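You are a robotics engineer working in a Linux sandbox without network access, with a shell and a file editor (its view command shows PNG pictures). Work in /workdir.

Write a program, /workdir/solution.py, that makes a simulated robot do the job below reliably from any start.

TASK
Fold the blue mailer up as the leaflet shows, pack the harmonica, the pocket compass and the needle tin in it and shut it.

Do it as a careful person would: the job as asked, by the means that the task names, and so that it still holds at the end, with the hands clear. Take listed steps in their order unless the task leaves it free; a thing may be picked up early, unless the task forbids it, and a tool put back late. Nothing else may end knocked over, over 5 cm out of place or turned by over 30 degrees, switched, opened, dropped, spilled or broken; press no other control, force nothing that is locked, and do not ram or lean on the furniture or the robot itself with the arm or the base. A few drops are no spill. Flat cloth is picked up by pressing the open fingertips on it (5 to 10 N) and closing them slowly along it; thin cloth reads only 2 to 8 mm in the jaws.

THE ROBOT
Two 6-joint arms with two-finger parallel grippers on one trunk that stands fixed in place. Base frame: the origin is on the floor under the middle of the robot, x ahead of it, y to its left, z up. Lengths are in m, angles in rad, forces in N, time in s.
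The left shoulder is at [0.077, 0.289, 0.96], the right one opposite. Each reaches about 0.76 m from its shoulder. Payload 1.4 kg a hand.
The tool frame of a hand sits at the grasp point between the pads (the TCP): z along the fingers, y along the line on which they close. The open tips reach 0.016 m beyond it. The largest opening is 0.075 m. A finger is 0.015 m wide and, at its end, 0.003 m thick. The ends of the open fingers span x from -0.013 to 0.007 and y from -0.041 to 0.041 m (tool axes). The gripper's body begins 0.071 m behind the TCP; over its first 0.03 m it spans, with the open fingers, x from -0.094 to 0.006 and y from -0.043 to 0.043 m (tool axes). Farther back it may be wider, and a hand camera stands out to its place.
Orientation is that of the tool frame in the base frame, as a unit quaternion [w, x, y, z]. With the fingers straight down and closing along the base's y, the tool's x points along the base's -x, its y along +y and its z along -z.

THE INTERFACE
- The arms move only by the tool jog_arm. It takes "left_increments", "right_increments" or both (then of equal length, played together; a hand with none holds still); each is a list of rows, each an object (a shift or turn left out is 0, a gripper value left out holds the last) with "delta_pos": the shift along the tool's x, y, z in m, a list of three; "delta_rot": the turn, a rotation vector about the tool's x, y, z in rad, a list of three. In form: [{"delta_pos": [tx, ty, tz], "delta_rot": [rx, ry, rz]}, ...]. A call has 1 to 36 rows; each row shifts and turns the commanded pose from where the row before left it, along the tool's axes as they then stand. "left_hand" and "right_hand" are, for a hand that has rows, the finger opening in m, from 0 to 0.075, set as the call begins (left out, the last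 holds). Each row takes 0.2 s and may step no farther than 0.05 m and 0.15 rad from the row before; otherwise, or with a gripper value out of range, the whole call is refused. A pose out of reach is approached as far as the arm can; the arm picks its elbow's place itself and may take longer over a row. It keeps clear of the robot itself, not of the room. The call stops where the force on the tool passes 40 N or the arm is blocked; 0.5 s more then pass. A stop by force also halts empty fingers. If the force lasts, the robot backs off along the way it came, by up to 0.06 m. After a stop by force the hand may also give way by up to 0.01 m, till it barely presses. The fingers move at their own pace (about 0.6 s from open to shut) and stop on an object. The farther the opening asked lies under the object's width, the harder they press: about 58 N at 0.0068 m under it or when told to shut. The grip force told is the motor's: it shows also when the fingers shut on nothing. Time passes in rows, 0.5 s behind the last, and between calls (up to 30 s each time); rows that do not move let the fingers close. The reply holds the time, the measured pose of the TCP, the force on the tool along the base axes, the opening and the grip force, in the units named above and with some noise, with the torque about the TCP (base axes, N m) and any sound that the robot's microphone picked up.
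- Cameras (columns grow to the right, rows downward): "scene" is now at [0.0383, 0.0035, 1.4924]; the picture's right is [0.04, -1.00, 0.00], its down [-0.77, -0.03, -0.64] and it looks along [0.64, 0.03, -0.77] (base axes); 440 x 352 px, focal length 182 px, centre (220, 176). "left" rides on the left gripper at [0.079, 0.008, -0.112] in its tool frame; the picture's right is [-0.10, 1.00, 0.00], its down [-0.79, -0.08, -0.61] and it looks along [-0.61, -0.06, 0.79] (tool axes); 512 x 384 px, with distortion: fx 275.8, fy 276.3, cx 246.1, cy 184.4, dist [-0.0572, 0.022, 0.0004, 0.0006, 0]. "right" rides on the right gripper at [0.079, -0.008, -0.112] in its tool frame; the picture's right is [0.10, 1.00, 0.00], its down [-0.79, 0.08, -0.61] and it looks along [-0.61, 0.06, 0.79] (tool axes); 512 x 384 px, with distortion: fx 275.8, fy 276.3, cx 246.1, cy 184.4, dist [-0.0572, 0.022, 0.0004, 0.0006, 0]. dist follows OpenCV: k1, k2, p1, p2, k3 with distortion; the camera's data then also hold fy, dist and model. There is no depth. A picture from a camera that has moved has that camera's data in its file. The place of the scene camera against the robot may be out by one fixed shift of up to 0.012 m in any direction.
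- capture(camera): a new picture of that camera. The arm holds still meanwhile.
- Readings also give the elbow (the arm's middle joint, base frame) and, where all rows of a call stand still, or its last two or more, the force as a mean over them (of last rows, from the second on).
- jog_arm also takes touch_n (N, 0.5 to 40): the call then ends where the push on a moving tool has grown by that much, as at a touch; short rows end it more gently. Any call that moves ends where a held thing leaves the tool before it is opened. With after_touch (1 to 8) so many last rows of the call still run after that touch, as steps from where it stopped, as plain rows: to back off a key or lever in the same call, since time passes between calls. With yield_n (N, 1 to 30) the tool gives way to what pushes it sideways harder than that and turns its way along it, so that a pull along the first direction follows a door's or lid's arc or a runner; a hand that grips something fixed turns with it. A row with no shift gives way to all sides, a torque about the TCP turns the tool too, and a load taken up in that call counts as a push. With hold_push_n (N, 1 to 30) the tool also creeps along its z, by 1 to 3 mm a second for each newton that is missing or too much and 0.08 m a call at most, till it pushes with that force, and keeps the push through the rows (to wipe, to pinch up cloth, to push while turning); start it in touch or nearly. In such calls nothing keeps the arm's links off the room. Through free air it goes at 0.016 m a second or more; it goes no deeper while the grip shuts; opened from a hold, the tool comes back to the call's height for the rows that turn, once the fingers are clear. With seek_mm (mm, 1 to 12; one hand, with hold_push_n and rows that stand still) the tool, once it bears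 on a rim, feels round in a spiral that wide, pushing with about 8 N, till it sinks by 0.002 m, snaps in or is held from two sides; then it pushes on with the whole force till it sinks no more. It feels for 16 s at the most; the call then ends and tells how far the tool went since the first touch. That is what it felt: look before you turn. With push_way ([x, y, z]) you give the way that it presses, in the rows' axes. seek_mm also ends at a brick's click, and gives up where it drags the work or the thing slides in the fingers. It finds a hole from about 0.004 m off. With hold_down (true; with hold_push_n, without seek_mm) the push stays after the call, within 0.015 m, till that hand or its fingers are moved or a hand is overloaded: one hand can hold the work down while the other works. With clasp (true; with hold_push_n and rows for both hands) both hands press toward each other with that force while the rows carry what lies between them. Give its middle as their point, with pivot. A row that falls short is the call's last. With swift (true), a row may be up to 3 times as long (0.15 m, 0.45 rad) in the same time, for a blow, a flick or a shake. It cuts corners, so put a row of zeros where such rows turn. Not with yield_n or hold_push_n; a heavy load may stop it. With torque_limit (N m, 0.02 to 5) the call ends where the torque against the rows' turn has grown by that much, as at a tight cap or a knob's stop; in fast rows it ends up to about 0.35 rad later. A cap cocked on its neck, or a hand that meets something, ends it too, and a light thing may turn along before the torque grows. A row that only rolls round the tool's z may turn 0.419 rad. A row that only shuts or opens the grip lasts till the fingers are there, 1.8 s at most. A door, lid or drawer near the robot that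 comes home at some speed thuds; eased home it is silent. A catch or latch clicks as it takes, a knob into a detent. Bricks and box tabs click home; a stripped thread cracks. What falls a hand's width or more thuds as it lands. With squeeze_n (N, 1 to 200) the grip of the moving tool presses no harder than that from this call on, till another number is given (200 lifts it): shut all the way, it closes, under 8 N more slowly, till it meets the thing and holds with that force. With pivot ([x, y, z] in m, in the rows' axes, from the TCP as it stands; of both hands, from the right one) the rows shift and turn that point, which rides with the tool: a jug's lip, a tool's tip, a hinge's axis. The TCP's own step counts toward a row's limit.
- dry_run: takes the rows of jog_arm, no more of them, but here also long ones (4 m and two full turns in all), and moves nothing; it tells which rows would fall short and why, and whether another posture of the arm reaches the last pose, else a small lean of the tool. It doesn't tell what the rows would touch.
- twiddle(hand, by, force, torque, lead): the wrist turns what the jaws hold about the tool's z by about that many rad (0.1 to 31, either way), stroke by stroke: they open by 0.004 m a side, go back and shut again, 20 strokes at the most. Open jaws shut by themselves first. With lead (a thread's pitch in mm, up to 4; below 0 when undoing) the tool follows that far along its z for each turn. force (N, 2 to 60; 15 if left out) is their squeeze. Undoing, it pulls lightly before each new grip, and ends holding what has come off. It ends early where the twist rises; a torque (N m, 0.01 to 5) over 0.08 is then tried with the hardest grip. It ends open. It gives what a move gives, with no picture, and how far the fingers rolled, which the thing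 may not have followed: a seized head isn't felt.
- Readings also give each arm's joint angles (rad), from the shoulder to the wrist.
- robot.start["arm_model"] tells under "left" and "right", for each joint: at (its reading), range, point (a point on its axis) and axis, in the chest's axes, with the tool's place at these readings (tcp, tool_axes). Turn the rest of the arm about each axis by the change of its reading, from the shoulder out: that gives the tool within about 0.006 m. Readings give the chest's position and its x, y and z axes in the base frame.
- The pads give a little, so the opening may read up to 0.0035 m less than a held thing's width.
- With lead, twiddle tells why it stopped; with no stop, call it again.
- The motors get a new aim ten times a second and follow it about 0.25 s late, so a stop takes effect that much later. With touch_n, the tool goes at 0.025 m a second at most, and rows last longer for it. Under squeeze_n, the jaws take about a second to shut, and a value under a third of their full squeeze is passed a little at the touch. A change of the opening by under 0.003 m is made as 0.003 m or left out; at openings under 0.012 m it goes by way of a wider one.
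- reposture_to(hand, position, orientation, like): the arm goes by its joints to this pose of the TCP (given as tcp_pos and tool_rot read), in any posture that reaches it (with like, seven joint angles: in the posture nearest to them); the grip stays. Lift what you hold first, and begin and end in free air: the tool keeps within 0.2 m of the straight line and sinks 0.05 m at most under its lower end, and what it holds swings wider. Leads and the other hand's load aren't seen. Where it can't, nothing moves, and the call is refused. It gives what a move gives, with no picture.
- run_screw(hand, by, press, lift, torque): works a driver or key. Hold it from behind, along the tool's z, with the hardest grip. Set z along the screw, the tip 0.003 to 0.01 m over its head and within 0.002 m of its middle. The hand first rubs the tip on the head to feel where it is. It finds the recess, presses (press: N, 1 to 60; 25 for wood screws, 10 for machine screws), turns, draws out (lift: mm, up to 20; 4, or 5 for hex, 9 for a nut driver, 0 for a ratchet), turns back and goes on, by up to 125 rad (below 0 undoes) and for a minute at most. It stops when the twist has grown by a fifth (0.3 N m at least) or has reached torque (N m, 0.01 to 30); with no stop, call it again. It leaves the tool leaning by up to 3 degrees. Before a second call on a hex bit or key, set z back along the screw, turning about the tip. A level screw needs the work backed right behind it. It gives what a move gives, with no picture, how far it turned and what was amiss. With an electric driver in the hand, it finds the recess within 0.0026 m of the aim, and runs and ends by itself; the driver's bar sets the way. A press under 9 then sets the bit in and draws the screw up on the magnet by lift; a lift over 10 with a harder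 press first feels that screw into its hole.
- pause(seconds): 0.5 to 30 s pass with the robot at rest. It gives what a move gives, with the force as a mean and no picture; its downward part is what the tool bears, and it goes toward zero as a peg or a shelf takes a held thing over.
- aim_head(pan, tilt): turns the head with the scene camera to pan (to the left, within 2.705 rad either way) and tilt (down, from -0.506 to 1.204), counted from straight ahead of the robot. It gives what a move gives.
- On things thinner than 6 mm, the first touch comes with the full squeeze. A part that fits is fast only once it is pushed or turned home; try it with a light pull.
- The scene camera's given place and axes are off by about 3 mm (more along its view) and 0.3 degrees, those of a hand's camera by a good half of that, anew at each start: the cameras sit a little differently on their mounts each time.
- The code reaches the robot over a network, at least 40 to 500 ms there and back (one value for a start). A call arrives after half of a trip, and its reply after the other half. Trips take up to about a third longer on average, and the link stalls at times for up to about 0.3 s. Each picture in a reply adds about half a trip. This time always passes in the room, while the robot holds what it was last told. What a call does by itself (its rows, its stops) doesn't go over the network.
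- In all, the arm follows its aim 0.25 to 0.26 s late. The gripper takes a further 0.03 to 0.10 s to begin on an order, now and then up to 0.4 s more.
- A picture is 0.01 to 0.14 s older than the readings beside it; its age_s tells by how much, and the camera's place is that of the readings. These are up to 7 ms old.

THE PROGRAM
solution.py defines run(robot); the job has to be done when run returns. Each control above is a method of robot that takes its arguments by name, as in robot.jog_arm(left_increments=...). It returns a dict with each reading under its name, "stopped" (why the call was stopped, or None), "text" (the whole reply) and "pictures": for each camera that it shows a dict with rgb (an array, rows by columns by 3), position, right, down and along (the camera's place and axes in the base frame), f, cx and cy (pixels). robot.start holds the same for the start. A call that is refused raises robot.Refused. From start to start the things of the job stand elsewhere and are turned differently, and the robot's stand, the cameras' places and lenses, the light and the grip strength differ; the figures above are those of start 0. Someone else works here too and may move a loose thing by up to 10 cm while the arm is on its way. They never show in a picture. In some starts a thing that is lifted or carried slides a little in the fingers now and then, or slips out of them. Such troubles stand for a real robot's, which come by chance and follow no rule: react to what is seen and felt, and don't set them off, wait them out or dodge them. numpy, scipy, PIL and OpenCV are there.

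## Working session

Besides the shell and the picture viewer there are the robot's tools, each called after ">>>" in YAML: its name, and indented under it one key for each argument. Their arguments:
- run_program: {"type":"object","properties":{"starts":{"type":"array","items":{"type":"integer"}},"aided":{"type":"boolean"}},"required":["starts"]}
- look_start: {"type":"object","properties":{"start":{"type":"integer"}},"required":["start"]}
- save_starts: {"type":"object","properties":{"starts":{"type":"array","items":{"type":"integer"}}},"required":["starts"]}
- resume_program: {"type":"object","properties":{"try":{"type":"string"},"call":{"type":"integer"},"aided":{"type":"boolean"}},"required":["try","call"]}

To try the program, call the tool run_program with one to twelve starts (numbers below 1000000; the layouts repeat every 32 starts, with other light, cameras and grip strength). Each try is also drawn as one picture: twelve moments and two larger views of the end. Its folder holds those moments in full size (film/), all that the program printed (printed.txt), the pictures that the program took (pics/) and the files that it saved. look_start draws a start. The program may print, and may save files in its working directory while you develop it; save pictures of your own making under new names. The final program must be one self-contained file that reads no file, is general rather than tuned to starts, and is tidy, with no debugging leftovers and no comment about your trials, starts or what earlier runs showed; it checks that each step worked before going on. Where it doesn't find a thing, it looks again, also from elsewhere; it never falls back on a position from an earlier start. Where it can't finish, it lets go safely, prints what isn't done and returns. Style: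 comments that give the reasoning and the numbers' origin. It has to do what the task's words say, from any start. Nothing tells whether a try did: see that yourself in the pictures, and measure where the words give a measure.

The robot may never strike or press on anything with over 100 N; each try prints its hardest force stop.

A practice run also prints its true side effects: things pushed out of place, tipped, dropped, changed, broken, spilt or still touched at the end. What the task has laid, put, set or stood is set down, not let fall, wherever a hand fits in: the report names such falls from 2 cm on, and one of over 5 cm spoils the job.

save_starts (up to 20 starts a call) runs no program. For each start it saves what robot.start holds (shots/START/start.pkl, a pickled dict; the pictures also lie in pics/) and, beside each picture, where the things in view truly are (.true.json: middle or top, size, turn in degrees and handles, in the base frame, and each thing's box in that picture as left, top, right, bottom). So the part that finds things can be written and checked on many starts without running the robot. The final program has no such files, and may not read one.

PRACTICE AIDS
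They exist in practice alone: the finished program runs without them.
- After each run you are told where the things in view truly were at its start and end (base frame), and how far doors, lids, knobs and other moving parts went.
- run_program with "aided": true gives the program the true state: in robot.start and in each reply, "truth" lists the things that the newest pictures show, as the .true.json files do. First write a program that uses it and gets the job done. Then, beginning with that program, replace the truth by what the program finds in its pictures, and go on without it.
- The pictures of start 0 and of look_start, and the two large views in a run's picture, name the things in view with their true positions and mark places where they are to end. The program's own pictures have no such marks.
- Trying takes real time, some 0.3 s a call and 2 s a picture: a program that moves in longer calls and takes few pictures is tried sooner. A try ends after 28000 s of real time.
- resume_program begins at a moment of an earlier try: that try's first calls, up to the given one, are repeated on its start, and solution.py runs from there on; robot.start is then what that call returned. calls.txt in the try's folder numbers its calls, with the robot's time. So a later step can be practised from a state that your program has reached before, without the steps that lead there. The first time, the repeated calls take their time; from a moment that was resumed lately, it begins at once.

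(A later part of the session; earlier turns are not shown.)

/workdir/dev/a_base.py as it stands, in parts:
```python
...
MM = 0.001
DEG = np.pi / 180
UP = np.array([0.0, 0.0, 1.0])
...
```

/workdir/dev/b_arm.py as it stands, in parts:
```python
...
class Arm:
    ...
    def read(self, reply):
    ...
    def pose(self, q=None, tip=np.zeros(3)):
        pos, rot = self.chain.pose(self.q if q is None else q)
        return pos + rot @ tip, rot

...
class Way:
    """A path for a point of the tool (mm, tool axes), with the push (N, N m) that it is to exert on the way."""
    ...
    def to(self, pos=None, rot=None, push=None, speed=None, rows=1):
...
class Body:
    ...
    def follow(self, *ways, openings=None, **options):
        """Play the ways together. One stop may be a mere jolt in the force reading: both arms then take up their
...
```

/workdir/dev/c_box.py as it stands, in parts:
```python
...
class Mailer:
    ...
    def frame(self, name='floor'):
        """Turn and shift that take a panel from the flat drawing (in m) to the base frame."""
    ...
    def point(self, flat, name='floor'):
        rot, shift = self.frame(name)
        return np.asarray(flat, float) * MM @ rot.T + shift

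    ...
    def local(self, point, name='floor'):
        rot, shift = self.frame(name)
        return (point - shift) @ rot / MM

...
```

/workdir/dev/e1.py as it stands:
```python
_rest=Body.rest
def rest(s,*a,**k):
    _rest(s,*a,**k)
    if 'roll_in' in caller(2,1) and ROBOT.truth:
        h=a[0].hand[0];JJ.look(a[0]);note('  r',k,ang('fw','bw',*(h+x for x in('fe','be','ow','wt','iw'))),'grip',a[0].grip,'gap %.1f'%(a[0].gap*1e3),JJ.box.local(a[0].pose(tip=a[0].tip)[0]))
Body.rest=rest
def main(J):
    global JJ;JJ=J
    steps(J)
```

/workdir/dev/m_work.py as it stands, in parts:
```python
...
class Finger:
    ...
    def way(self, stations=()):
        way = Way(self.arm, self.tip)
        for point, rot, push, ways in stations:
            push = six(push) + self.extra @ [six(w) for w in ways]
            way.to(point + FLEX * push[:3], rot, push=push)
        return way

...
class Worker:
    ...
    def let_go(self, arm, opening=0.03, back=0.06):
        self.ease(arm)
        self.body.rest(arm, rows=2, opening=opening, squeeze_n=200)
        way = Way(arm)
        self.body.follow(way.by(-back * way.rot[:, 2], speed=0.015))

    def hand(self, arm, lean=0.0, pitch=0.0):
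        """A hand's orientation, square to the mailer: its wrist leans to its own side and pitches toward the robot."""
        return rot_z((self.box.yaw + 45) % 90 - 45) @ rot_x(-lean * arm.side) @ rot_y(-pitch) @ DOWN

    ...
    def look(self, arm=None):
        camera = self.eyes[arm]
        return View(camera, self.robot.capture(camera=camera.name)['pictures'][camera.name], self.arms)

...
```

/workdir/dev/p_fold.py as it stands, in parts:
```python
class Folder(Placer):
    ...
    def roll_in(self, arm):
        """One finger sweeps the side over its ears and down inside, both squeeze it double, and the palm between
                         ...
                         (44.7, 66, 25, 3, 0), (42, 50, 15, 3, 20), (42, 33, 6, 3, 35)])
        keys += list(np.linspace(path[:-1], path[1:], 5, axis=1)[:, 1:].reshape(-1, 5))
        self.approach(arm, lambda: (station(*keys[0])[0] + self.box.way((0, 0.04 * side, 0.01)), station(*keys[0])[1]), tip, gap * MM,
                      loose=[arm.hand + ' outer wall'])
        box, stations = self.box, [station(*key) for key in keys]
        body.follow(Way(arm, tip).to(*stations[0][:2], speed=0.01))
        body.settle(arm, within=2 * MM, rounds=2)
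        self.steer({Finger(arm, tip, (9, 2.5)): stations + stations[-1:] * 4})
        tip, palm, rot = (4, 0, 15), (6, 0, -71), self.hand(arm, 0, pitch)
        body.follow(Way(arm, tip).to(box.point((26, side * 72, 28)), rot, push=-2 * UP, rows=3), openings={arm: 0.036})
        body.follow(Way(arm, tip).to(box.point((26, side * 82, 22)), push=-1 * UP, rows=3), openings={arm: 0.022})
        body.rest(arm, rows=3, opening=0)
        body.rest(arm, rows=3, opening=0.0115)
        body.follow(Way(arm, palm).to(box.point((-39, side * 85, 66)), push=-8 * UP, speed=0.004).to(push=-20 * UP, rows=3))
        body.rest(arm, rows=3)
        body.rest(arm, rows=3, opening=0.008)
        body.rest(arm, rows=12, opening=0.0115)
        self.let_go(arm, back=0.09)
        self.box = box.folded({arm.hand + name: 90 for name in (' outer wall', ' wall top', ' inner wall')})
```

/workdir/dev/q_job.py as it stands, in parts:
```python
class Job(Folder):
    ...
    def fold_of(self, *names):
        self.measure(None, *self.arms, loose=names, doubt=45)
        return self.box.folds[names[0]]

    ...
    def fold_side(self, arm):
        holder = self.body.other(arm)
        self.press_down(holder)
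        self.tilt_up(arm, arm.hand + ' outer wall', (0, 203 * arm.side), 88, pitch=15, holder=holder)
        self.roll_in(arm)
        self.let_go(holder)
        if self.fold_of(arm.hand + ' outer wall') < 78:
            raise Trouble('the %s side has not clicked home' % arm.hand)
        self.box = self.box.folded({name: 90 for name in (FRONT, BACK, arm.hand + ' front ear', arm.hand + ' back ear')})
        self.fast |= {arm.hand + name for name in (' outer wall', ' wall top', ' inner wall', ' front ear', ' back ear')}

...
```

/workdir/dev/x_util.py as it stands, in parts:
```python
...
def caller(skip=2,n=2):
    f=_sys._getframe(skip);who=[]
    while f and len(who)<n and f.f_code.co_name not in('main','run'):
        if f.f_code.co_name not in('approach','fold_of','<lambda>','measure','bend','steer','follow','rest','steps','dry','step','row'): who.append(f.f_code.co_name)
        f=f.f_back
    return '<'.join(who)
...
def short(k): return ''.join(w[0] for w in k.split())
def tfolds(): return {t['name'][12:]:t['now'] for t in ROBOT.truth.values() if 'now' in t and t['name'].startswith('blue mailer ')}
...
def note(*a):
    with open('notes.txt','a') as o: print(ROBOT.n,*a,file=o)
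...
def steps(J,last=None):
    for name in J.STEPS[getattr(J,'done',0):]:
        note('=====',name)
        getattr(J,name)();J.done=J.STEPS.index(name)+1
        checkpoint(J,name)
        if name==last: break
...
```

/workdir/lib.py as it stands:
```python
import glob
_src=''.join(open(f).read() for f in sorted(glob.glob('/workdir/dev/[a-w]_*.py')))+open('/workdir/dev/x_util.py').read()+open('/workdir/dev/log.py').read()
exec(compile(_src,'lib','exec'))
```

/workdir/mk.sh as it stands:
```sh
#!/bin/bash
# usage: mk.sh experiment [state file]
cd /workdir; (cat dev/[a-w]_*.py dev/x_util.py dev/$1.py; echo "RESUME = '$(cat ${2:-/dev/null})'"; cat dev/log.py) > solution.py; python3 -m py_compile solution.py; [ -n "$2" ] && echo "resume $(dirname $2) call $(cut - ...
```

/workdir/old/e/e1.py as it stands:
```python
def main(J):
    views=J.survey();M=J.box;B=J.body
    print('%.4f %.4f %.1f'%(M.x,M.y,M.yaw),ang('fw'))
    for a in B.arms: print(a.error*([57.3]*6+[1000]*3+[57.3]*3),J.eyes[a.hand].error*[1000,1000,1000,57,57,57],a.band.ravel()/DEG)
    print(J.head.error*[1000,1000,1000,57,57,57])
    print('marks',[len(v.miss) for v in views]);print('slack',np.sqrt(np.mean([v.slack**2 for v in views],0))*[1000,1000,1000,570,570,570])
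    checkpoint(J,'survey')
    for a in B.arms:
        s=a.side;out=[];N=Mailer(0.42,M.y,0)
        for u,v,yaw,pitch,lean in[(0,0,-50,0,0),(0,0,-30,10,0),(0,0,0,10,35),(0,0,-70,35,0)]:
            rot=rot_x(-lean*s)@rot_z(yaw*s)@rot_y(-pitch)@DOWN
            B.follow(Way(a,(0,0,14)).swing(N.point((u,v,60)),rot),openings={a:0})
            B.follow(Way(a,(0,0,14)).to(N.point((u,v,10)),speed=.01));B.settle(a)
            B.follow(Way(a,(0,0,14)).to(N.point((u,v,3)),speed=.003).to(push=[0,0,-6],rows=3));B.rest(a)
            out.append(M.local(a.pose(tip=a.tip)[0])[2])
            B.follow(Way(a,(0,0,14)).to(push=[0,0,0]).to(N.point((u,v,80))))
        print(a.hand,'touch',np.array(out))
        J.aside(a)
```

View /workdir/v/a.png

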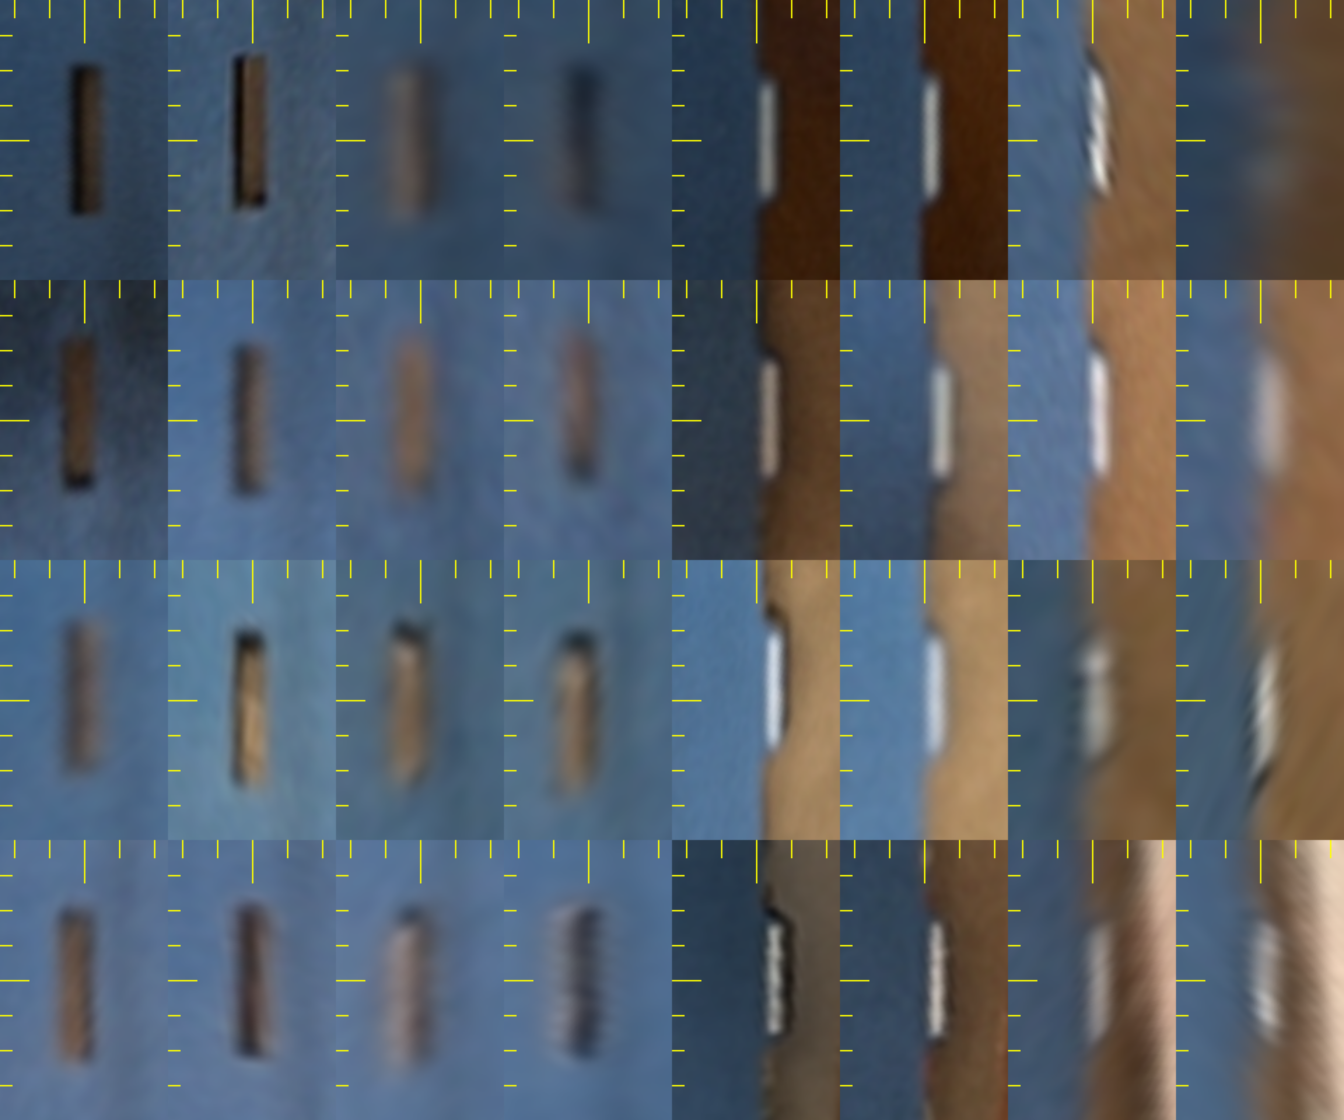

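```bash
cd /workdir && python3 - <<'E'
import re
s=open('dev/p_fold.py').read()
a=s.index("        tip, palm, rot = (4, 0, 15), (6, 0, -71)")
b=s.index("        self.let_go(arm, back=0.09)")
s=s[:a]+'''        tip, rot = (4, 0, 15), self.hand(arm, 0, pitch)
        body.follow(Way(arm, tip).to(box.point((26, side * 72, 28)), rot, push=-2 * UP, rows=3), openings={arm: 0.036})
        body.follow(Way(arm, tip).to(box.point((26, side * 82, 22)), push=-1 * UP, rows=3), openings={arm: 0.022})
        clicked = self.seat(arm, pitch)
'''+s[b:]
s+='''        return clicked

    def seat(self, arm, pitch):
        body, box, side, tip, palm = self.body, self.box, arm.side, (4, 0, 15), (6, 0, -71)
        body.heard = ''
        for twist in (0.6, 1.0, 0.4):
            torque = box.way((side * twist, 0, 0))
            body.follow(Way(arm, tip).to(box.point((26, side * 85, 20)), self.hand(arm, 0, pitch), push=np.zeros(6), rows=3))
            body.rest(arm, rows=3, opening=0)
            body.follow(Way(arm, tip).to(push=np.r_[-8 * UP, torque], rows=3))
            body.rest(arm, rows=1)
            body.rest(arm, rows=3, opening=0.012)
            body.follow(Way(arm, palm).to(box.point((-39, side * 84, 66)), self.hand(arm, -2, pitch), speed=0.004).to(push=np.r_[-22 * UP, torque], rows=3))
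            body.rest(arm, rows=3)
            if 'click' in body.heard:
                return True
        return False
'''
open('dev/p_fold.py','w').write(s)
s=open('dev/q_job.py').read()
s=s.replace('''        self.roll_in(arm)
        self.let_go(holder)
        if self.fold_of(arm.hand + ' outer wall') < 78:
''','''        clicked = self.roll_in(arm)
        self.let_go(holder)
        if self.fold_of(arm.hand + ' outer wall') < 78 or not clicked:
''')
open('dev/q_job.py','w').write(s)
E
cat > dev/e2.py <<'E'
_rest=Body.rest
def rest(s,*a,**k):
    _rest(s,*a,**k)
    if caller(2,1)=='seat' and ROBOT.truth:
        h=a[0].hand[0];JJ.look(a[0]);A=a[0];Q=JJ.box.frame()[0].T
        note('  r',k,' '.join('%s=%.1f'%(short(n),v) for n,v in tfolds().items() if short(n) in('fw','bw',*(h+x for x in('ow','wt','iw')))),'grip',A.grip,'gap %.1f'%(A.gap*1e3),JJ.box.local(A.pose(tip=np.array((4,0,15))*MM)[0]),'lean %.1f'%(np.arcsin((Q@A.pose()[1][:,1])[2])/DEG*A.side),'F',Q@A.force)
Body.rest=rest
def main(J):
    global JJ;JJ=J
    steps(J,'left_side')
E
cp dev/e2.py dev/e1.py; sed -i "s/steps(J,'left_side')/steps(J)/" dev/e1.py; ./mk.sh e2 runs/068_start13/state_left_ears.txt; python3 mock.py runs/068_start13/state_left_ears.txt 2>&1 | tail -12
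```

```text
resume runs/068_start13 call 613
#### runs/068_start13/state_left_ears.txt
TROUBLE right_side the right side has not clicked home fold_side:1860<right_side:1873
```

```bash
cd /workdir && cat mock.py
```

```text
# kinematic dry run of the whole job from a saved state: python3 mock.py runs/X/state_name.txt ...
exec(open('/workdir/lib.py').read())
import io,time,sys,traceback,builtins
def loadstate(path,robot=None):
    n,blob=open(path).read().split();u=_U(io.BytesIO(_zlib.decompress(_b64.b64decode(blob))));u.robot=robot;return u.load()
class Mock:
    truth={};n=0;last={};rows=0;tree=None
    def pause(s,**k): pass
STAT={}
def worst(kind,v):
    k=(kind,caller(4,2));STAT[k]=min(STAT.get(k,9e9),v)
_row=Arm.row
def row(a):
    r=_row(a);J=ROBOT.job
    worst('limit '+a.hand[0],np.minimum(a.q_aim-a.chain.low,a.chain.high-a.q_aim).min()/DEG)
    b=a.balls(a.q_told);worst('plate '+a.hand[0],Worker.gaps(NONE,b).min()*1e3)
    o=J.body.other(a);worst('hands told',room_between(b,o.balls(o.q_told))*1e3)
    b=a.balls();worst('hands',room_between(b,o.balls())*1e3)
    if ROBOT.tree is None: ROBOT.tree=cKDTree(J.table.cloud)
    worst('room '+a.hand[0],(ROBOT.tree.query(b[:,:3])[0]-b[:,3]).min()*1e3)
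    worst('lag '+a.hand[0],-np.linalg.norm(a.pose(a.q_told)[0]-a.pose(a.q_aim)[0])*1e3)
    return r
Arm.row=row;NONE=cKDTree(np.zeros((1,3)))
LIM={'limit':2.7,'plate':4,'hands':20,'room':12,'lag':-155}
def report():
    for (kind,who),v in STAT.items():
        if v<LIM[kind.split()[0]]: print('     !',kind,'%.0f'%v,who)
    STAT.clear()
def send(body,rows,openings=None,**k):
    ROBOT.n+=1;ROBOT.rows+=len(next(iter(rows.values())))
    for a,o in (openings or {}).items(): a.opening=a.gap=float(o)
    for a in rows: a.q=a.q_aim.copy()
    if openings and 0.0095 in openings.values(): body.heard='click'
Body.send=send
Body.settle=lambda s,*a,**k:None
Job.measure=lambda s,*a,**k:None
Job.spot=lambda s,*a:True
Job.offset=lambda s,*a:0.0
Job.in_box=lambda s,*a:True
Job.holds=lambda s,*a:True
_close=Folder.close_on
def close_on(s,arm,name):
    try: _close(s,arm,name)
    except Trouble:
        pos, rot = arm.pose(arm.q_aim, np.array(TIP) * MM)
        s.held = name, s.box.local(pos, name), s.box.frame(name)[0].T @ rot
Job.close_on=close_on
def print(*a,**k):
    if not str(a[0]).startswith(('   pinch','   seat','   slid','   pick','   park','   !!')): builtins.print(*a,**k)
def dry(J,first=None,last=None):
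    global ROBOT;ROBOT=J.robot=J.body.robot=Mock();ROBOT.job=J
    for name in J.STEPS[J.done:]:
        t=time.time();n=ROBOT.n
        try: getattr(J,name)()
        except Trouble as e:
            report();print('TROUBLE',name,e,'<'.join('%s:%d'%(f.name,f.lineno) for f in traceback.extract_tb(e.__traceback__)[:0:-1]));return False
        report()
        if VERB: print('==',name,ROBOT.n-n,'calls %.1fs'%(time.time()-t))
        if name==last: break
    return True
VERB=False
if __name__=='__main__':
    for p in sys.argv[1:]:
        print('####',p);J=loadstate(p);J.choose_places() if J.done==1 else 0;dry(J)
```

>>> resume_program:
  try: "runs/068_start13"
  call: 613
  aided: true

```text
start 13: the program ran to its end; ended at 980 s after 221 calls; force stops 0; side effects: none; picture: runs/069_start13/film.png
truly, at the start (base frame, m): blue mailer middle [0.469, 0.072, 0.741], turned -18.0 degrees; harmonica middle [0.422, -0.323, 0.748], turned 170.0 degrees; blue mailer inside top [0.47, 0.076, 0.743], turned -18.0 degrees; pocket compass middle [0.459, -0.174, 0.748], turned 68.0 degrees; needle tin middle [0.533, 0.516, 0.748], turned 133.0 degrees; blue mailer left front ear middle [0.341, 0.027, 0.741], turned to -0.0 degrees (shut 90.0, open 0.0); blue mailer front wall middle [0.443, -0.007, 0.741], turned to 0.0 degrees (shut 90.0, open 0.0); blue mailer left inner wall middle [0.289, 0.129, 0.741], turned to -0.0 degrees (shut 90.0, open 0.0); blue mailer left wall top middle [0.321, 0.119, 0.741], turned to -0.0 degrees (shut 90.0, open 0.0); blue mailer left outer wall middle [0.354, 0.108, 0.741], turned to -0.0 degrees (shut 90.0, open 0.0); blue mailer left back ear middle [0.391, 0.182, 0.741], turned to 0.0 degrees (shut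 90.0, open 0.0); blue mailer left lid wing middle [0.424, 0.259, 0.741], turned to 0.0 degrees (shut 90.0, open 0.0); blue mailer right front ear middle [0.546, -0.039, 0.741], turned to -0.0 degrees (shut 90.0, open 0.0); blue mailer back wall middle [0.494, 0.151, 0.741], turned to -0.0 degrees (shut 90.0, open 0.0); blue mailer lid middle [0.519, 0.228, 0.741], turned to -0.0 degrees (shut 90.0, open 0.0); blue mailer right outer wall middle [0.583, 0.035, 0.741], turned to -0.0 degrees (shut 90.0, open 0.0)
truly, at the end (base frame, m): blue mailer middle [0.41, 0.048, 0.741], turned -91.0 degrees; harmonica middle [0.358, -0.378, 0.748], turned 165.0 degrees; blue mailer inside top [0.414, 0.048, 0.743], turned -91.0 degrees; pocket compass middle [0.574, -0.246, 0.748], turned 57.0 degrees; needle tin middle [0.533, 0.516, 0.748], turned 133.0 degrees; copper shield can middle [0.405, -0.47, 0.773], turned -90.0 degrees; blue mailer left lid wing middle [0.471, 0.147, 0.854], turned to -0.1 degrees (shut 90.0, open 0.0); blue mailer left wall top middle [0.411, 0.133, 0.804], turned to 93.6 degrees (shut 90.0, open 0.0); blue mailer left outer wall middle [0.411, 0.137, 0.773], turned to 89.6 degrees (shut 90.0, open 0.0); blue mailer left inner wall middle [0.411, 0.129, 0.773], turned to 85.8 degrees (shut 90.0, open 0.0); blue mailer left back ear middle [0.441, 0.133, 0.772], turned to 89.4 degrees (shut 90.0, open 0.0); copper shield can middle [0.405, -0.56, 0.773], turned -90.0 degrees; silvered amplifier tube middle [0.527, -0.482, 0.79], turned -90.0 degrees; blue mailer tuck flap middle [0.472, 0.047, 0.931], turned to 16.8 degrees (shut 90.0, open 0.0); blue mailer right lid wing middle [0.469, -0.053, 0.854], turned to 0.0 degrees (shut 90.0, open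 0.0); blue mailer front wall middle [0.358, 0.049, 0.773], turned to 88.9 degrees (shut 90.0, open 0.0)
truly, parts that move: blue mailer left front ear turns from 90 (shut) to 0 (open) degrees: -0 at the start, -21.2 to 146.4 on the way, 89.4 at the end; blue mailer front wall turns from 90 (shut) to 0 (open) degrees: 0 at the start, 0 to 144.1 on the way, 88.9 at the end; blue mailer left inner wall turns from 90 (shut) to 0 (open) degrees: -0 at the start, -0.1 to 110.7 on the way, 85.8 at the end; blue mailer left wall top turns from 90 (shut) to 0 (open) degrees: -0 at the start, -0 to 99.7 on the way, 93.6 at the end; blue mailer left outer wall turns from 90 (shut) to 0 (open) degrees: -0 at the start, -1 to 90.4 on the way, 89.6 at the end; blue mailer left back ear turns from 90 (shut) to 0 (open) degrees: 0 at the start, -27.9 to 147.3 on the way, 89.4 at the end; blue mailer left lid wing turns from 90 (shut) to 0 (open) degrees: 0 at the start, -0.1 to 0.2 on the way, -0.1 at the end; blue mailer right front ear turns from 90 (shut) to 0 (open) degrees: -0 at the start, -21.2 to 145.8 on the way, 89.4 at the end
all steps done
```

```bash
cd /workdir; cut -c1-230 runs/069_start13/notes.txt
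```

```text
613 ===== right_side
620 M pinch<pinch_ear err 1 -1 0.4 (prior -1 -0 -0.2) fw=86(+5) bw=68 l=-7 tf=17(+5) lfe=87(-3) lbe=87(+5) rfe=86(-3) rbe=85(+7) misfit 0.02
630    pinch left back ear left 2.0
638 M tilt_up<fold_side err 1 -0 0.2 (prior 4 -1 -1.6) fw=86(+5) bw=89 l=-7 tf=17 lfe=86 lbe=88(+3) rfe=86(-3) rbe=85(+10) misfit 0.01
673 M roll_in<fold_side err -2 1 -0.2 (prior 5 -0 -0.8) fw=86(+5) bw=86 l=-7(+3) tf=17(+3) lfe=86 lbe=90 rfe=86(-3) rbe=85(+12) row=41(-3) misfit 0.02
700    >> 840.5 stopped in row 3 (right hand): the held thing left the tool; the commanded pose is now the measured one
705   r {'rows': 3, 'opening': 0} bw=87.0 fw=86.0 riw=111.8 rwt=68.3 row=90.0 grip 58.0 gap 8.5 [ 30.2 -83.8  19.7] lean 0.1 F [-1.8  0.6  4.5]
708   r {'rows': 1} bw=87.0 fw=86.0 riw=111.6 rwt=68.5 row=90.1 grip 58.2 gap 8.5 [ 28.3 -86.1  17.6] lean 1.2 F [ 0.2  1.8 11. ]
709    >> 849.4 heard: click
710   r {'rows': 3, 'opening': 0.012} bw=86.9 fw=86.0 riw=92.8 rwt=87.6 row=89.6 grip 0.1 gap 12.3 [ 22.3 -89.2   9.7] lean 1.9 F [2.2 3.1 8.3]
713   r {'rows': 3} bw=86.9 fw=88.2 riw=86.3 rwt=94.1 row=90.4 grip 6.7 gap 13.7 [ 20.6 -94.1   5. ] lean 5.8 F [-1.8 -1.  25.6]
722 M fold_side<right_side err -1 3 0.2 (prior -3 1 -2.2) fw=88(-4) bw=88 l=-7 tf=17(+3) lfe=86(-3) lbe=87(+9) rfe=89(-4) rbe=89(+7) row=90(-3) rwt=94(-3) riw=86(+4) misfit 0.02
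722 == checkpoint right_side t None
722 ===== left_side
729 M pinch<pinch_side err 1 1 0.8 (prior -1 3 0.2) fw=88 bw=88 l=-7 tf=17(+8) lfe=86 lbe=87(+10) rfe=89 rbe=89 row=90(-3) rwt=94(-3) riw=86(+4) rlw=0(+3) misfit 0.03
739    pinch floor right 8.7
749 M tilt_up<fold_side err -1 -0 0.5 (prior 4 1 1.0) fw=88(+3) bw=88 l=-7 tf=17(+4) lfe=86 lbe=87(+14) rfe=90 rbe=90 row=90(-3) rwt=94(-4) riw=86(+4) misfit 0.03
782 M roll_in<fold_side err -4 1 0.6 (prior 3 -0 0.5) fw=89(+6) bw=88 l=-7 tf=17(+6) lfe=87 lbe=87(+20) low=43 rfe=90 rbe=90 row=90(-3) rwt=94(-4) riw=86(+4) misfit 0.03
807    >> 952.9 stopped in row 3 (left hand): the held thing left the tool; the commanded pose is now the measured one
812   r {'rows': 3, 'opening': 0} lwt=69.3 liw=110.7 low=90.0 bw=88.6 fw=88.4 grip 57.8 gap 8.5 [28.1 82.9 22.2] lean -0.5 F [-1.5 -1.   5.5]
815   r {'rows': 1} lwt=69.7 liw=110.4 low=90.0 bw=88.6 fw=88.4 grip 58.1 gap 8.5 [25.5 82.3 19.6] lean -0.3 F [ 0.3 -1.4  8.9]
816    >> 961.7 heard: click
817   r {'rows': 3, 'opening': 0.012} lwt=81.9 liw=98.5 low=89.7 bw=88.6 fw=88.5 grip 0.4 gap 12.3 [18.2 84.5 11. ] lean 0.7 F [ 1.6 -1.8  7. ]
820   r {'rows': 3} lwt=94.1 liw=86.3 low=90.4 bw=88.7 fw=88.6 grip 8.3 gap 13.8 [15.2 86.1  3.6] lean 4.8 F [-5.6  1.4 28. ]
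829 M fold_side<left_side err 0 -2 1.1 (prior -4 1 0.6) fw=89(+4) bw=89 l=-7 tf=17(+7) lfe=89 lbe=89(+18) low=90(+3) lwt=94 liw=86(+4) rfe=89 rbe=90 row=90(-3) rwt=93(-3) riw=86(+4) rlw=0(-3) misfit 0.03
834 M left_side err 2 -3 0.7 (prior 0 -2 1.1) fw=89 bw=89 l=-7 tf=17(+5) lfe=89 lbe=89 low=90(+3) lwt=94 liw=86(+4) rfe=89 rbe=90 row=90(-3) rwt=93(-3) riw=86(+4) misfit 0.02
834 == checkpoint left_side t None
```

```bash
cd /workdir && sed -i "s/if openings and 0.0095 in openings.values(): body.heard='click'/if openings and 0.012 in openings.values(): body.heard='click'/" mock.py && cat > dev/e3.py <<'E'
SHOW=('fw','bw','l','tf','llw','rlw')
def main(J):
    global JJ,WATCHING;JJ=J
    steps(J,'pack_all') if J.done<13 else 0
    WATCHING=['fold_wings','shut']
    steps(J)
E
./mk.sh e3 runs/068_start13/state_left_ears.txt; python3 mock.py runs/068_start13/state_left_ears.txt 2>&1 | tail -12
```

```text
resume runs/068_start13 call 613
#### runs/068_start13/state_left_ears.txt
     ! room r 8 pick<pack
     ! room l 7 pick<park
     ! room l 8 pick<pack
     ! hands told 10 shut<<module>
```

>>> resume_program:
  try: "runs/068_start13"
  call: 613
  aided: true

```text
start 13: the program ran to its end; ended at 1418 s after 614 calls; force stops 0; side effects: none; picture: runs/070_start13/film.png
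truly, at the start (base frame, m): blue mailer middle [0.469, 0.072, 0.741], turned -18.0 degrees; harmonica middle [0.422, -0.323, 0.748], turned 170.0 degrees; blue mailer inside top [0.47, 0.076, 0.743], turned -18.0 degrees; pocket compass middle [0.459, -0.174, 0.748], turned 68.0 degrees; needle tin middle [0.533, 0.516, 0.748], turned 133.0 degrees; blue mailer left front ear middle [0.341, 0.027, 0.741], turned to -0.0 degrees (shut 90.0, open 0.0); blue mailer front wall middle [0.443, -0.007, 0.741], turned to 0.0 degrees (shut 90.0, open 0.0); blue mailer left inner wall middle [0.289, 0.129, 0.741], turned to -0.0 degrees (shut 90.0, open 0.0); blue mailer left wall top middle [0.321, 0.119, 0.741], turned to -0.0 degrees (shut 90.0, open 0.0); blue mailer left outer wall middle [0.354, 0.108, 0.741], turned to -0.0 degrees (shut 90.0, open 0.0); blue mailer left back ear middle [0.391, 0.182, 0.741], turned to 0.0 degrees (shut 90.0, open 0.0); blue mailer left lid wing middle [0.424, 0.259, 0.741], turned to 0.0 degrees (shut 90.0, open 0.0); blue mailer right front ear middle [0.546, -0.039, 0.741], turned to -0.0 degrees (shut 90.0, open 0.0); blue mailer back wall middle [0.494, 0.151, 0.741], turned to -0.0 degrees (shut 90.0, open 0.0); blue mailer lid middle [0.519, 0.228, 0.741], turned to -0.0 degrees (shut 90.0, open 0.0); blue mailer right outer wall middle [0.583, 0.035, 0.741], turned to -0.0 degrees (shut 90.0, open 0.0)
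truly, at the end (base frame, m): blue mailer middle [0.417, -0.003, 0.742], turned 0.0 degrees; harmonica middle [0.416, 0.024, 0.751], turned 0.0 degrees; pocket compass middle [0.595, -0.286, 0.748], turned 61.0 degrees; needle tin middle [0.39, -0.019, 0.751], turned -88.0 degrees; copper shield can middle [0.405, -0.47, 0.773], turned -90.0 degrees; blue mailer tuck flap middle [0.418, -0.062, 0.865], turned to 29.8 degrees (shut 90.0, open 0.0); copper shield can middle [0.405, -0.56, 0.773], turned -90.0 degrees; silvered amplifier tube middle [0.527, -0.482, 0.79], turned -90.0 degrees; blue mailer left lid wing middle [0.317, 0.008, 0.836], turned to -7.9 degrees (shut 90.0, open 0.0); blue mailer front wall middle [0.417, -0.055, 0.773], turned to 90.3 degrees (shut 90.0, open 0.0); blue mailer back wall middle [0.417, 0.048, 0.773], turned to 91.0 degrees (shut 90.0, open 0.0); amber detector tube middle [0.527, -0.548, 0.79], turned -90.0 degrees; blue mailer left wall top middle [0.332, -0.004, 0.804], turned to 94.9 degrees (shut 90.0, open 0.0); silvered amplifier tube middle [0.593, -0.449, 0.79], turned -90.0 degrees; blue mailer lid middle [0.417, 0.006, 0.833], turned to 53.7 degrees (shut 90.0, open 0.0); blue mailer left outer wall middle [0.329, -0.004, 0.773], turned to 89.6 degrees (shut 90.0, open 0.0)
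truly, parts that move: blue mailer left front ear turns from 90 (shut) to 0 (open) degrees: -0 at the start, -0 to 89.4 on the way, 89.4 at the end; blue mailer front wall turns from 90 (shut) to 0 (open) degrees: 0 at the start, 0 to 91.2 on the way, 90.3 at the end; blue mailer left inner wall turns from 90 (shut) to 0 (open) degrees: -0 at the start, -0.1 to 109.7 on the way, 86.4 at the end; blue mailer left wall top turns from 90 (shut) to 0 (open) degrees: -0 at the start, -0 to 99.7 on the way, 94.9 at the end; blue mailer left outer wall turns from 90 (shut) to 0 (open) degrees: -0 at the start, -0 to 90.4 on the way, 89.6 at the end; blue mailer left back ear turns from 90 (shut) to 0 (open) degrees: 0 at the start, 0 to 91.2 on the way, 89.5 at the end; blue mailer left lid wing turns from 90 (shut) to 0 (open) degrees: 0 at the start, -24.1 to 33 on the way, -7.9 at the end; blue mailer right front ear turns from 90 (shut) to 0 (open) degrees: -0 at the start, -0 to 89.9 on the way, 89.4 at the end
all steps done
```

```bash
cd /workdir; grep -n "heard" runs/070_start13/notes.txt; sed -n '/===== pack_all/,$p' runs/070_start13/notes.txt | cut -c1-200
```

```text
7:711    >> 850.0 heard: click
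15:811    >> 956.7 heard: click
827 ===== pack_all
832 S harmonica 0.72 [ 0. -5.] 2
843    pick harmonica right gap 26.5
846    in hand 0.54 [ 4.4 -0.9]
859    in box harmonica 0.34839357429718876 2988
862 S pocket compass 0.86 [ 5. -2.] 0
873    pick pocket compass right gap 46.9
876    in hand 0.47 [14.1  0.5]
877    >> 1041.5 stopped in row 6 (right hand): the held thing left the tool; the commanded pose is now the measured one
877    .. right ahead 378 mm 6 deg [ 48. -13.  29.  -8.  18.  52.]
892    in box pocket compass 0.21992535170829744 3483
898 S needle tin 1.03 [0. 1.] -4
910    pick needle tin left gap 36.7
910    park needle tin [545.7 521.6] [560. 480.]
919 S needle tin 1.10 [3.8 2.5] 0
924 S needle tin 1.03 [1. 0.] 2
932    pick needle tin left gap 35.4
934    in hand 0.76 [ 6.  -0.9]
950    in box needle tin 0.9752252252252253 2664
950 == checkpoint pack_all t None
950 ===== fold_wings
956 M pinch<pinch_front err 1 -1 -0.5 (prior 9 -4 0.8) fw=89 bw=89 l=-8 tf=16 lfe=89 lbe=89 low=90(+4) lwt=94 liw=86(+4) llw=-0(+4) rfe=89 rbe=89 row=90(-3) rwt=93 riw=86(+4) misfit 0.05
964    pinch front wall right 2.6
971 M push_flap<fold_wings err 0 -2 0.6 (prior 0 -1 0.5) fw=90 bw=89 l=-8 tf=16 lfe=89 lbe=89 low=90(+4) lwt=93 liw=86(+4) rfe=89 rbe=89 row=90(-3) rwt=93 riw=86(+4) misfit 0.02
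977   w 0 fw=90 bw=91 l=-2 tf=16 llw=9 rlw=0 | at [ 66 115 119] push [0. 0. 0.] lag [2 4 2]
979   w 2 fw=90 bw=91 l=-0 tf=16 llw=11 rlw=0 | at [ 58 118 120] push [-0.5  0.8  0.1] lag [2 2 1]
981   w 4 fw=91 bw=91 l=2 tf=16 llw=14 rlw=0 | at [ 50 117 120] push [-1.2  0.8  0.2] lag [3 2 2]
983   w 6 fw=91 bw=91 l=5 tf=16 llw=16 rlw=0 | at [ 43 117 120] push [-1.1  1.   0.1] lag [3 1 3]
985   w 8 fw=91 bw=91 l=7 tf=16 llw=17 rlw=0 | at [ 38 118 120] push [-0.8  0.8  0.1] lag [ 1 -3  4]
987   w 10 fw=91 bw=91 l=7 tf=16 llw=22 rlw=0 | at [ 34 115 120] push [-0.2 -0.3  0. ] lag [-1 -5  5]
989   w 12 fw=91 bw=91 l=6 tf=16 llw=31 rlw=0 | at [ 29 108 124] push [ 0.4 -1.7 -0.1] lag [-1 -3  2]
991   w 14 fw=91 bw=91 l=6 tf=16 llw=33 rlw=0 | at [ 30 104 126] push [ 0.8 -2.3 -0.1] lag [-7 -4  0]
993   w 16 fw=91 bw=91 l=9 tf=16 llw=32 rlw=0 | at [ 30  98 128] push [ 0.4 -2.9 -0.1] lag [-10  -5  -1]
995   w 18 fw=91 bw=91 l=13 tf=16 llw=28 rlw=0 | at [ 28  92 130] push [-0.4 -3.6  0. ] lag [-11  -7  -3]
997   w 20 fw=91 bw=91 l=15 tf=16 llw=28 rlw=0 | at [ 29  86 131] push [-0.9 -4.8  0.1] lag [-12  -8  -4]
999   w 22 fw=91 bw=91 l=21 tf=16 llw=22 rlw=0 | at [ 27  73 132] push [-0.9 -6.2  0.1] lag [-10  -3  -5]
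1001   w 24 fw=91 bw=91 l=21 tf=16 llw=21 rlw=0 | at [ 30  62 134] push [-0.  -5.9  0. ] lag [-11   1  -7]
1003   w 26 fw=91 bw=91 l=21 tf=15 llw=21 rlw=0 | at [ 32  56 134] push [-0.3 -3.9  0. ] lag [-10   1  -8]
1005   w 28 fw=91 bw=91 l=22 tf=13 llw=21 rlw=0 | at [ 34  50 132] push [-1.1 -2.5  0.1] lag [-9  0 -6]
1007   w 30 fw=91 bw=91 l=22 tf=13 llw=20 rlw=0 | at [ 36  47 130] push [-2.1 -1.6  0.3] lag [-6 -2 -5]
1009   w 32 fw=91 bw=91 l=22 tf=13 llw=20 rlw=0 | at [ 36  47 130] push [-2.6 -1.2  0.3] lag [-6 -1 -5]
1011   w 34 fw=91 bw=91 l=22 tf=13 llw=20 rlw=0 | at [ 36  47 130] push [-3.2 -0.8  0.4] lag [-6 -1 -5]
1013   w 36 fw=91 bw=91 l=22 tf=13 llw=20 rlw=0 | at [ 35  47 130] push [-3.9 -0.3  0.5] lag [-5 -1 -4]
1016   w 0 fw=91 bw=91 l=24 tf=7 llw=18 rlw=0 | at [ 28  49 128] push [-4.4  0.5  0.6] lag [-1  0 -3]
1018   w 2 fw=91 bw=91 l=24 tf=7 llw=17 rlw=0 | at [ 22  54 130] push [-4.2  1.5  0.6] lag [ 0  3 -4]
1020   w 4 fw=91 bw=91 l=24 tf=9 llw=16 rlw=0 | at [ 18  63 131] push [-3.5  2.4  0.5] lag [ 0  2 -4]
1022   w 6 fw=91 bw=91 l=23 tf=12 llw=16 rlw=0 | at [ 16  71 131] push [-2.8  3.1  0.4] lag [ 0  3 -4]
1024   w 8 fw=91 bw=91 l=22 tf=14 llw=16 rlw=0 | at [ 16  84 129] push [-2.1  3.7  0.3] lag [ 1 -1 -2]
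1026   w 10 fw=91 bw=91 l=16 tf=14 llw=19 rlw=0 | at [ 21  95 126] push [-1.1  3.4  0.1] lag [-2 -3  0]
1037 M pinch<pinch_front err 1 -0 0.5 (prior 5 -1 -0.4) fw=90 bw=91 l=10 tf=14(+12) lfe=89 lbe=90 low=90(+4) lwt=93 liw=86(+4) llw=15(+63) rfe=89 rbe=90 row=90(-3) rwt=93 riw=87(+3) rlw=0(+4) misfit 0
1047    pinch front wall left 2.6
1054 M push_flap<fold_wings err -0 1 0.3 (prior -2 2 0.5) fw=90 bw=90 l=10 tf=18 lfe=89 lbe=90 low=90(+4) lwt=93 liw=86(+4) llw=14(+63) rfe=89 rbe=90 row=90(-3) rwt=92 riw=87(+3) misfit 0.01
1059   w 0 fw=90 bw=90 l=12 tf=18 llw=14 rlw=5 | at [  48 -117  123] push [0. 0. 0.] lag [ 0 -1  0]
1061   w 2 fw=90 bw=90 l=14 tf=18 llw=14 rlw=7 | at [  43 -120  122] push [-0.5 -0.3 -0.1] lag [-2  0 -1]
1063   w 4 fw=90 bw=91 l=16 tf=18 llw=14 rlw=12 | at [  33 -120  118] push [-1.6  0.1 -0.3] lag [0 1 1]
1065   w 6 fw=90 bw=91 l=17 tf=18 llw=14 rlw=18 | at [  25 -118  117] push [-1.5  0.6 -0.3] lag [2 1 1]
1067   w 8 fw=91 bw=91 l=17 tf=18 llw=14 rlw=21 | at [  22 -118  117] push [-1.1  1.1 -0.2] lag [-2  3  0]
1069   w 10 fw=91 bw=91 l=20 tf=18 llw=14 rlw=21 | at [  20 -108  123] push [-1.   2.1 -0.2] lag [-6 -2 -8]
1071   w 12 fw=91 bw=91 l=22 tf=18 llw=14 rlw=24 | at [  16 -105  123] push [-1.6  1.7 -0.4] lag [-8  0 -9]
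1073   w 14 fw=91 bw=91 l=23 tf=18 llw=14 rlw=39 | at [  10 -101  121] push [-2.5  1.7 -0.5] lag [-7  2 -9]
1075   w 16 fw=91 bw=91 l=23 tf=18 llw=14 rlw=47 | at [  9 -98 120] push [-2.9  2.6 -0.6] lag [-9  5 -7]
1077   w 18 fw=91 bw=91 l=23 tf=15 llw=14 rlw=48 | at [ 12 -93 122] push [-2.8  4.4 -0.6] lag [-14   8 -10]
1079   w 20 fw=91 bw=91 l=24 tf=9 llw=14 rlw=24 | at [ 21 -78 128] push [-1.9  6.5 -0.4] lag [-23   1 -16]
1081   w 22 fw=91 bw=91 l=24 tf=10 llw=14 rlw=24 | at [ 22 -76 127] push [-1.   5.9 -0.2] lag [-24   5 -16]
1083   w 24 fw=91 bw=91 l=24 tf=11 llw=14 rlw=24 | at [ 26 -70 127] push [-0.1  5.8 -0. ] lag [-27   7 -15]
1085   w 26 fw=90 bw=91 l=24 tf=12 llw=14 rlw=24 | at [ 30 -64 127] push [0.6 5.2 0.1] lag [-27   8 -14]
1087   w 28 fw=91 bw=91 l=24 tf=12 llw=14 rlw=24 | at [ 33 -55 129] push [0.7 4.3 0.2] lag [-27   5 -15]
1089   w 30 fw=91 bw=91 l=24 tf=12 llw=14 rlw=24 | at [ 35 -51 128] push [-0.2  2.9 -0. ] lag [-24   6 -13]
1091   w 32 fw=91 bw=91 l=24 tf=11 llw=14 rlw=24 | at [ 35 -51 127] push [-1.7  1.8 -0.4] lag [-24   6 -13]
1093   w 34 fw=90 bw=91 l=26 tf=5 llw=14 rlw=24 | at [ 32 -51 125] push [-3.2  0.8 -0.7] lag [-21   6 -10]
1095   w 36 fw=90 bw=91 l=28 tf=1 llw=14 rlw=24 | at [ 30 -52 123] push [-4.4 -0.1 -1. ] lag [-20   6  -9]
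1098   w 0 fw=90 bw=91 l=31 tf=-9 llw=14 rlw=24 | at [ 21 -54 121] push [-4.3 -0.5 -1. ] lag [-14   5  -7]
1100   w 2 fw=90 bw=91 l=31 tf=-9 llw=14 rlw=23 | at [ 16 -59 123] push [-4.1 -1.5 -0.9] lag [-14   3 -10]
1102   w 4 fw=91 bw=91 l=31 tf=-8 llw=14 rlw=23 | at [ 12 -64 124] push [-3.7 -2.3 -0.8] lag [-13  -1 -12]
1104   w 6 fw=91 bw=91 l=30 tf=-8 llw=14 rlw=23 | at [  9 -72 125] push [-3.2 -3.  -0.7] lag [-12  -1 -14]
1106   w 8 fw=91 bw=91 l=30 tf=-4 llw=14 rlw=23 | at [  9 -88 121] push [-2.5 -3.7 -0.6] lag [-12   5 -10]
1108   w 10 fw=91 bw=91 l=26 tf=-4 llw=14 rlw=37 | at [   5 -106  106] push [-1.9 -3.2 -0.4] lag [-6 15  6]
1119 == checkpoint fold_wings t 1314.4
1119 ===== shut
1125 M shut err 1 2 0.1 (prior -0 -1 0.0) fw=90 bw=91 l=16 lfe=89 lbe=90 low=90(+4) lwt=93 liw=86(+4) llw=14(+63) rfe=89 rbe=90 row=90(-3) rwt=92 riw=87(+3) rlw=23(+72) misfit 0.01
1141 M shut err 3 2 0.0 (prior 1 3 0.1) fw=90 bw=91 l=16(+3) lfe=89 lbe=90 low=90(+4) lwt=93 liw=86(+4) llw=14(+63) rfe=89 rbe=90 row=90(-3) rwt=92 riw=87(+3) rlw=23(+72) misfit 0.03
1146   w 0 fw=90 bw=91 l=18 tf=4 llw=14 rlw=23 | at [ -5   1 207] push [ 0.   0.  -4.6] lag [ 1 -1  3]
1148   w 2 fw=90 bw=91 l=19 tf=5 llw=14 rlw=23 | at [ -9   1 206] push [ 0.4 -0.  -5. ] lag [ 2 -1  1]
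1150   w 4 fw=90 bw=91 l=19 tf=5 llw=14 rlw=23 | at [-10   1 205] push [ 1.2 -0.  -3.4] lag [ 0 -1 -1]
1152   w 6 fw=90 bw=91 l=20 tf=5 llw=14 rlw=23 | at [-12   1 205] push [ 1.5 -0.  -2.9] lag [ 0 -1 -5]
1154   w 8 fw=90 bw=91 l=20 tf=7 llw=14 rlw=23 | at [-14   1 204] push [ 1.6  0.  -3.2] lag [ 0 -1 -7]
1156   w 10 fw=90 bw=91 l=20 tf=8 llw=14 rlw=23 | at [-15   1 202] push [ 2.2  0.  -4.1] lag [  0  -1 -11]
1158   w 12 fw=90 bw=90 l=19 tf=26 llw=14 rlw=23 | at [-18   1 197] push [ 2.8 -0.  -5.7] lag [  3  -1 -11]
1160   w 14 fw=90 bw=90 l=20 tf=66 llw=14 rlw=23 | at [-23   2 160] push [ 3.   0.  -7.7] lag [ 7 -2 20]
1162   w 16 fw=90 bw=90 l=21 tf=66 llw=14 rlw=23 | at [-19   5 157] push [ 3.   0.  -4.6] lag [ 3 -5 17]
1164   w 18 fw=90 bw=90 l=20 tf=65 llw=14 rlw=23 | at [-13   6 160] push [ 3.   0.  -1.8] lag [-1 -6  9]
1166   w 20 fw=90 bw=90 l=20 tf=64 llw=14 rlw=23 | at [-11   5 162] push [ 1.9 -0.  -0.1] lag [-1 -5  1]
1169   w 0 fw=90 bw=90 l=26 tf=52 llw=14 rlw=23 | at [ -2  -1 158] push [ 0.4  0.  -2.6] lag [0 1 1]
1171   w 2 fw=90 bw=91 l=29 tf=45 llw=14 rlw=23 | at [ -9  -1 154] push [ 0.5  0.  -2.4] lag [-2  1 -2]
1173   w 4 fw=90 bw=91 l=34 tf=43 llw=14 rlw=23 | at [-16  -1 149] push [ 0.3  0.  -2.5] lag [-2  1 -3]
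1175   w 6 fw=90 bw=91 l=37 tf=42 llw=12 rlw=21 | at [-21  -1 144] push [ 0.   0.  -2.7] lag [-4  1 -5]
1177   w 8 fw=90 bw=91 l=44 tf=42 llw=7 rlw=14 | at [-30  -1 136] push [-0.4  0.  -3.2] lag [-2  1 -5]
1182   w 0 fw=90 bw=91 l=52 tf=42 llw=1 rlw=6 | at [-38  -1 124] push [ 0.6  0.  -3.6] lag [ 3  1 -3] | at [ 29  -3 102] push [-1.2  0.  -0.9] lag [-2  3  2]
1184   w 2 fw=90 bw=91 l=61 tf=36 llw=-6 rlw=-2 | at [-38   2 111] push [ 3.2 -0.  -4.2] lag [ 2 -2 -1] | at [25 -2 98] push [-2.2  0.  -0.9] lag [-2  2  3]
1186   w 4 fw=90 bw=91 l=65 tf=35 llw=-8 rlw=-5 | at [-37   3 105] push [ 5.   0.  -3.7] lag [ 2 -3 -5] | at [23 -2 96] push [-2.7  0.  -0.8] lag [-4  2  4]
1188   w 6 fw=90 bw=91 l=73 tf=35 llw=-14 rlw=-12 | at [-35   4  95] push [ 7.  -0.  -3.5] lag [ 1 -4 -4] | at [23 -4 91] push [-3.7 -0.  -1.3] lag [-7  4  6]
1190   w 8 fw=90 bw=91 l=78 tf=35 llw=-18 rlw=-17 | at [-37   4  86] push [ 7.2  0.  -3.2] lag [ 0 -4 -3] | at [19 -3 84] push [-4.4  0.  -2.9] lag [-7  3  9]
1192   w 10 fw=90 bw=91 l=83 tf=35 llw=-21 rlw=-20 | at [-39   4  76] push [ 7.4 -0.  -2.6] lag [ 0 -4 -2] | at [16 -4 81] push [-4.3  0.  -3.6] lag [-8  4  9]
1194   w 12 fw=90 bw=91 l=85 tf=35 llw=-22 rlw=-22 | at [-39   5  72] push [ 7.5  0.  -2.3] lag [ 0 -5 -2] | at [14 -4 78] push [-4.1  0.  -3.9] lag [-8  4 10]
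1197   w 0 fw=90 bw=91 l=69 tf=35 llw=-12 rlw=-10 | at [-20   3 108] push [-1.2  0.  -1.6] lag [ 5 -3 10]
1199   w 2 fw=90 bw=91 l=69 tf=35 llw=-12 rlw=-10 | at [-24   2 106] push [-1.4 -0.   0.1] lag [ 5 -2  8]
1201   w 4 fw=90 bw=91 l=69 tf=35 llw=-12 rlw=-10 | at [-24   1 105] push [-1.3 -0.   1.2] lag [ 2 -1  4]
1203   w 6 fw=90 bw=91 l=68 tf=35 llw=-12 rlw=-9 | at [-27   0 104] push [-1.3 -0.   1.7] lag [2 0 0]
1205   w 8 fw=90 bw=91 l=68 tf=35 llw=-11 rlw=-9 | at [-27   0 101] push [-0.8  0.   1.3] lag [-1  0 -3]
1208   w 0 fw=90 bw=91 l=63 tf=35 llw=-7 rlw=-4 | at [-26   0 101] push [-0.6 -0.   0.7] lag [-4  0 -8]
1210   w 2 fw=90 bw=91 l=70 tf=35 llw=-12 rlw=-10 | at [-29   1  91] push [-0.5  0.  -0.7] lag [-2 -1 -4]
1212   w 4 fw=90 bw=91 l=75 tf=35 llw=-16 rlw=-14 | at [-31   1  84] push [-0.4  0.  -1.5] lag [-2 -1 -4]
1214   w 6 fw=90 bw=91 l=81 tf=35 llw=-20 rlw=-19 | at [-32   1  76] push [-0.3  0.  -2.1] lag [-1 -1 -2]
1216   w 8 fw=90 bw=91 l=85 tf=35 llw=-23 rlw=-23 | at [-33   1  71] push [-0.2 -0.  -2.4] lag [-1 -1 -2]
1218   w 10 fw=90 bw=91 l=87 tf=33 llw=-24 rlw=-24 | at [-34   1  68] push [ 0.   0.  -2.8] lag [-1 -1 -5]
1220   w 12 fw=90 bw=91 l=87 tf=31 llw=-24 rlw=-24 | at [-33   1  67] push [ 0.7  0.  -4.1] lag [-1 -1 -5]
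1227 M shut err 0 -2 1.1 (prior 4 4 0.0) fw=90 bw=91 l=54 tf=30(+17) lfe=89 lbe=90 low=90(+4) lwt=95(-3) liw=86(+4) llw=-8(+88) rfe=89 rbe=90 row=90(-3) rwt=93(-3) riw=84(+6) rlw=-3(+102) misfit 0.06
1227 == checkpoint shut t None
```

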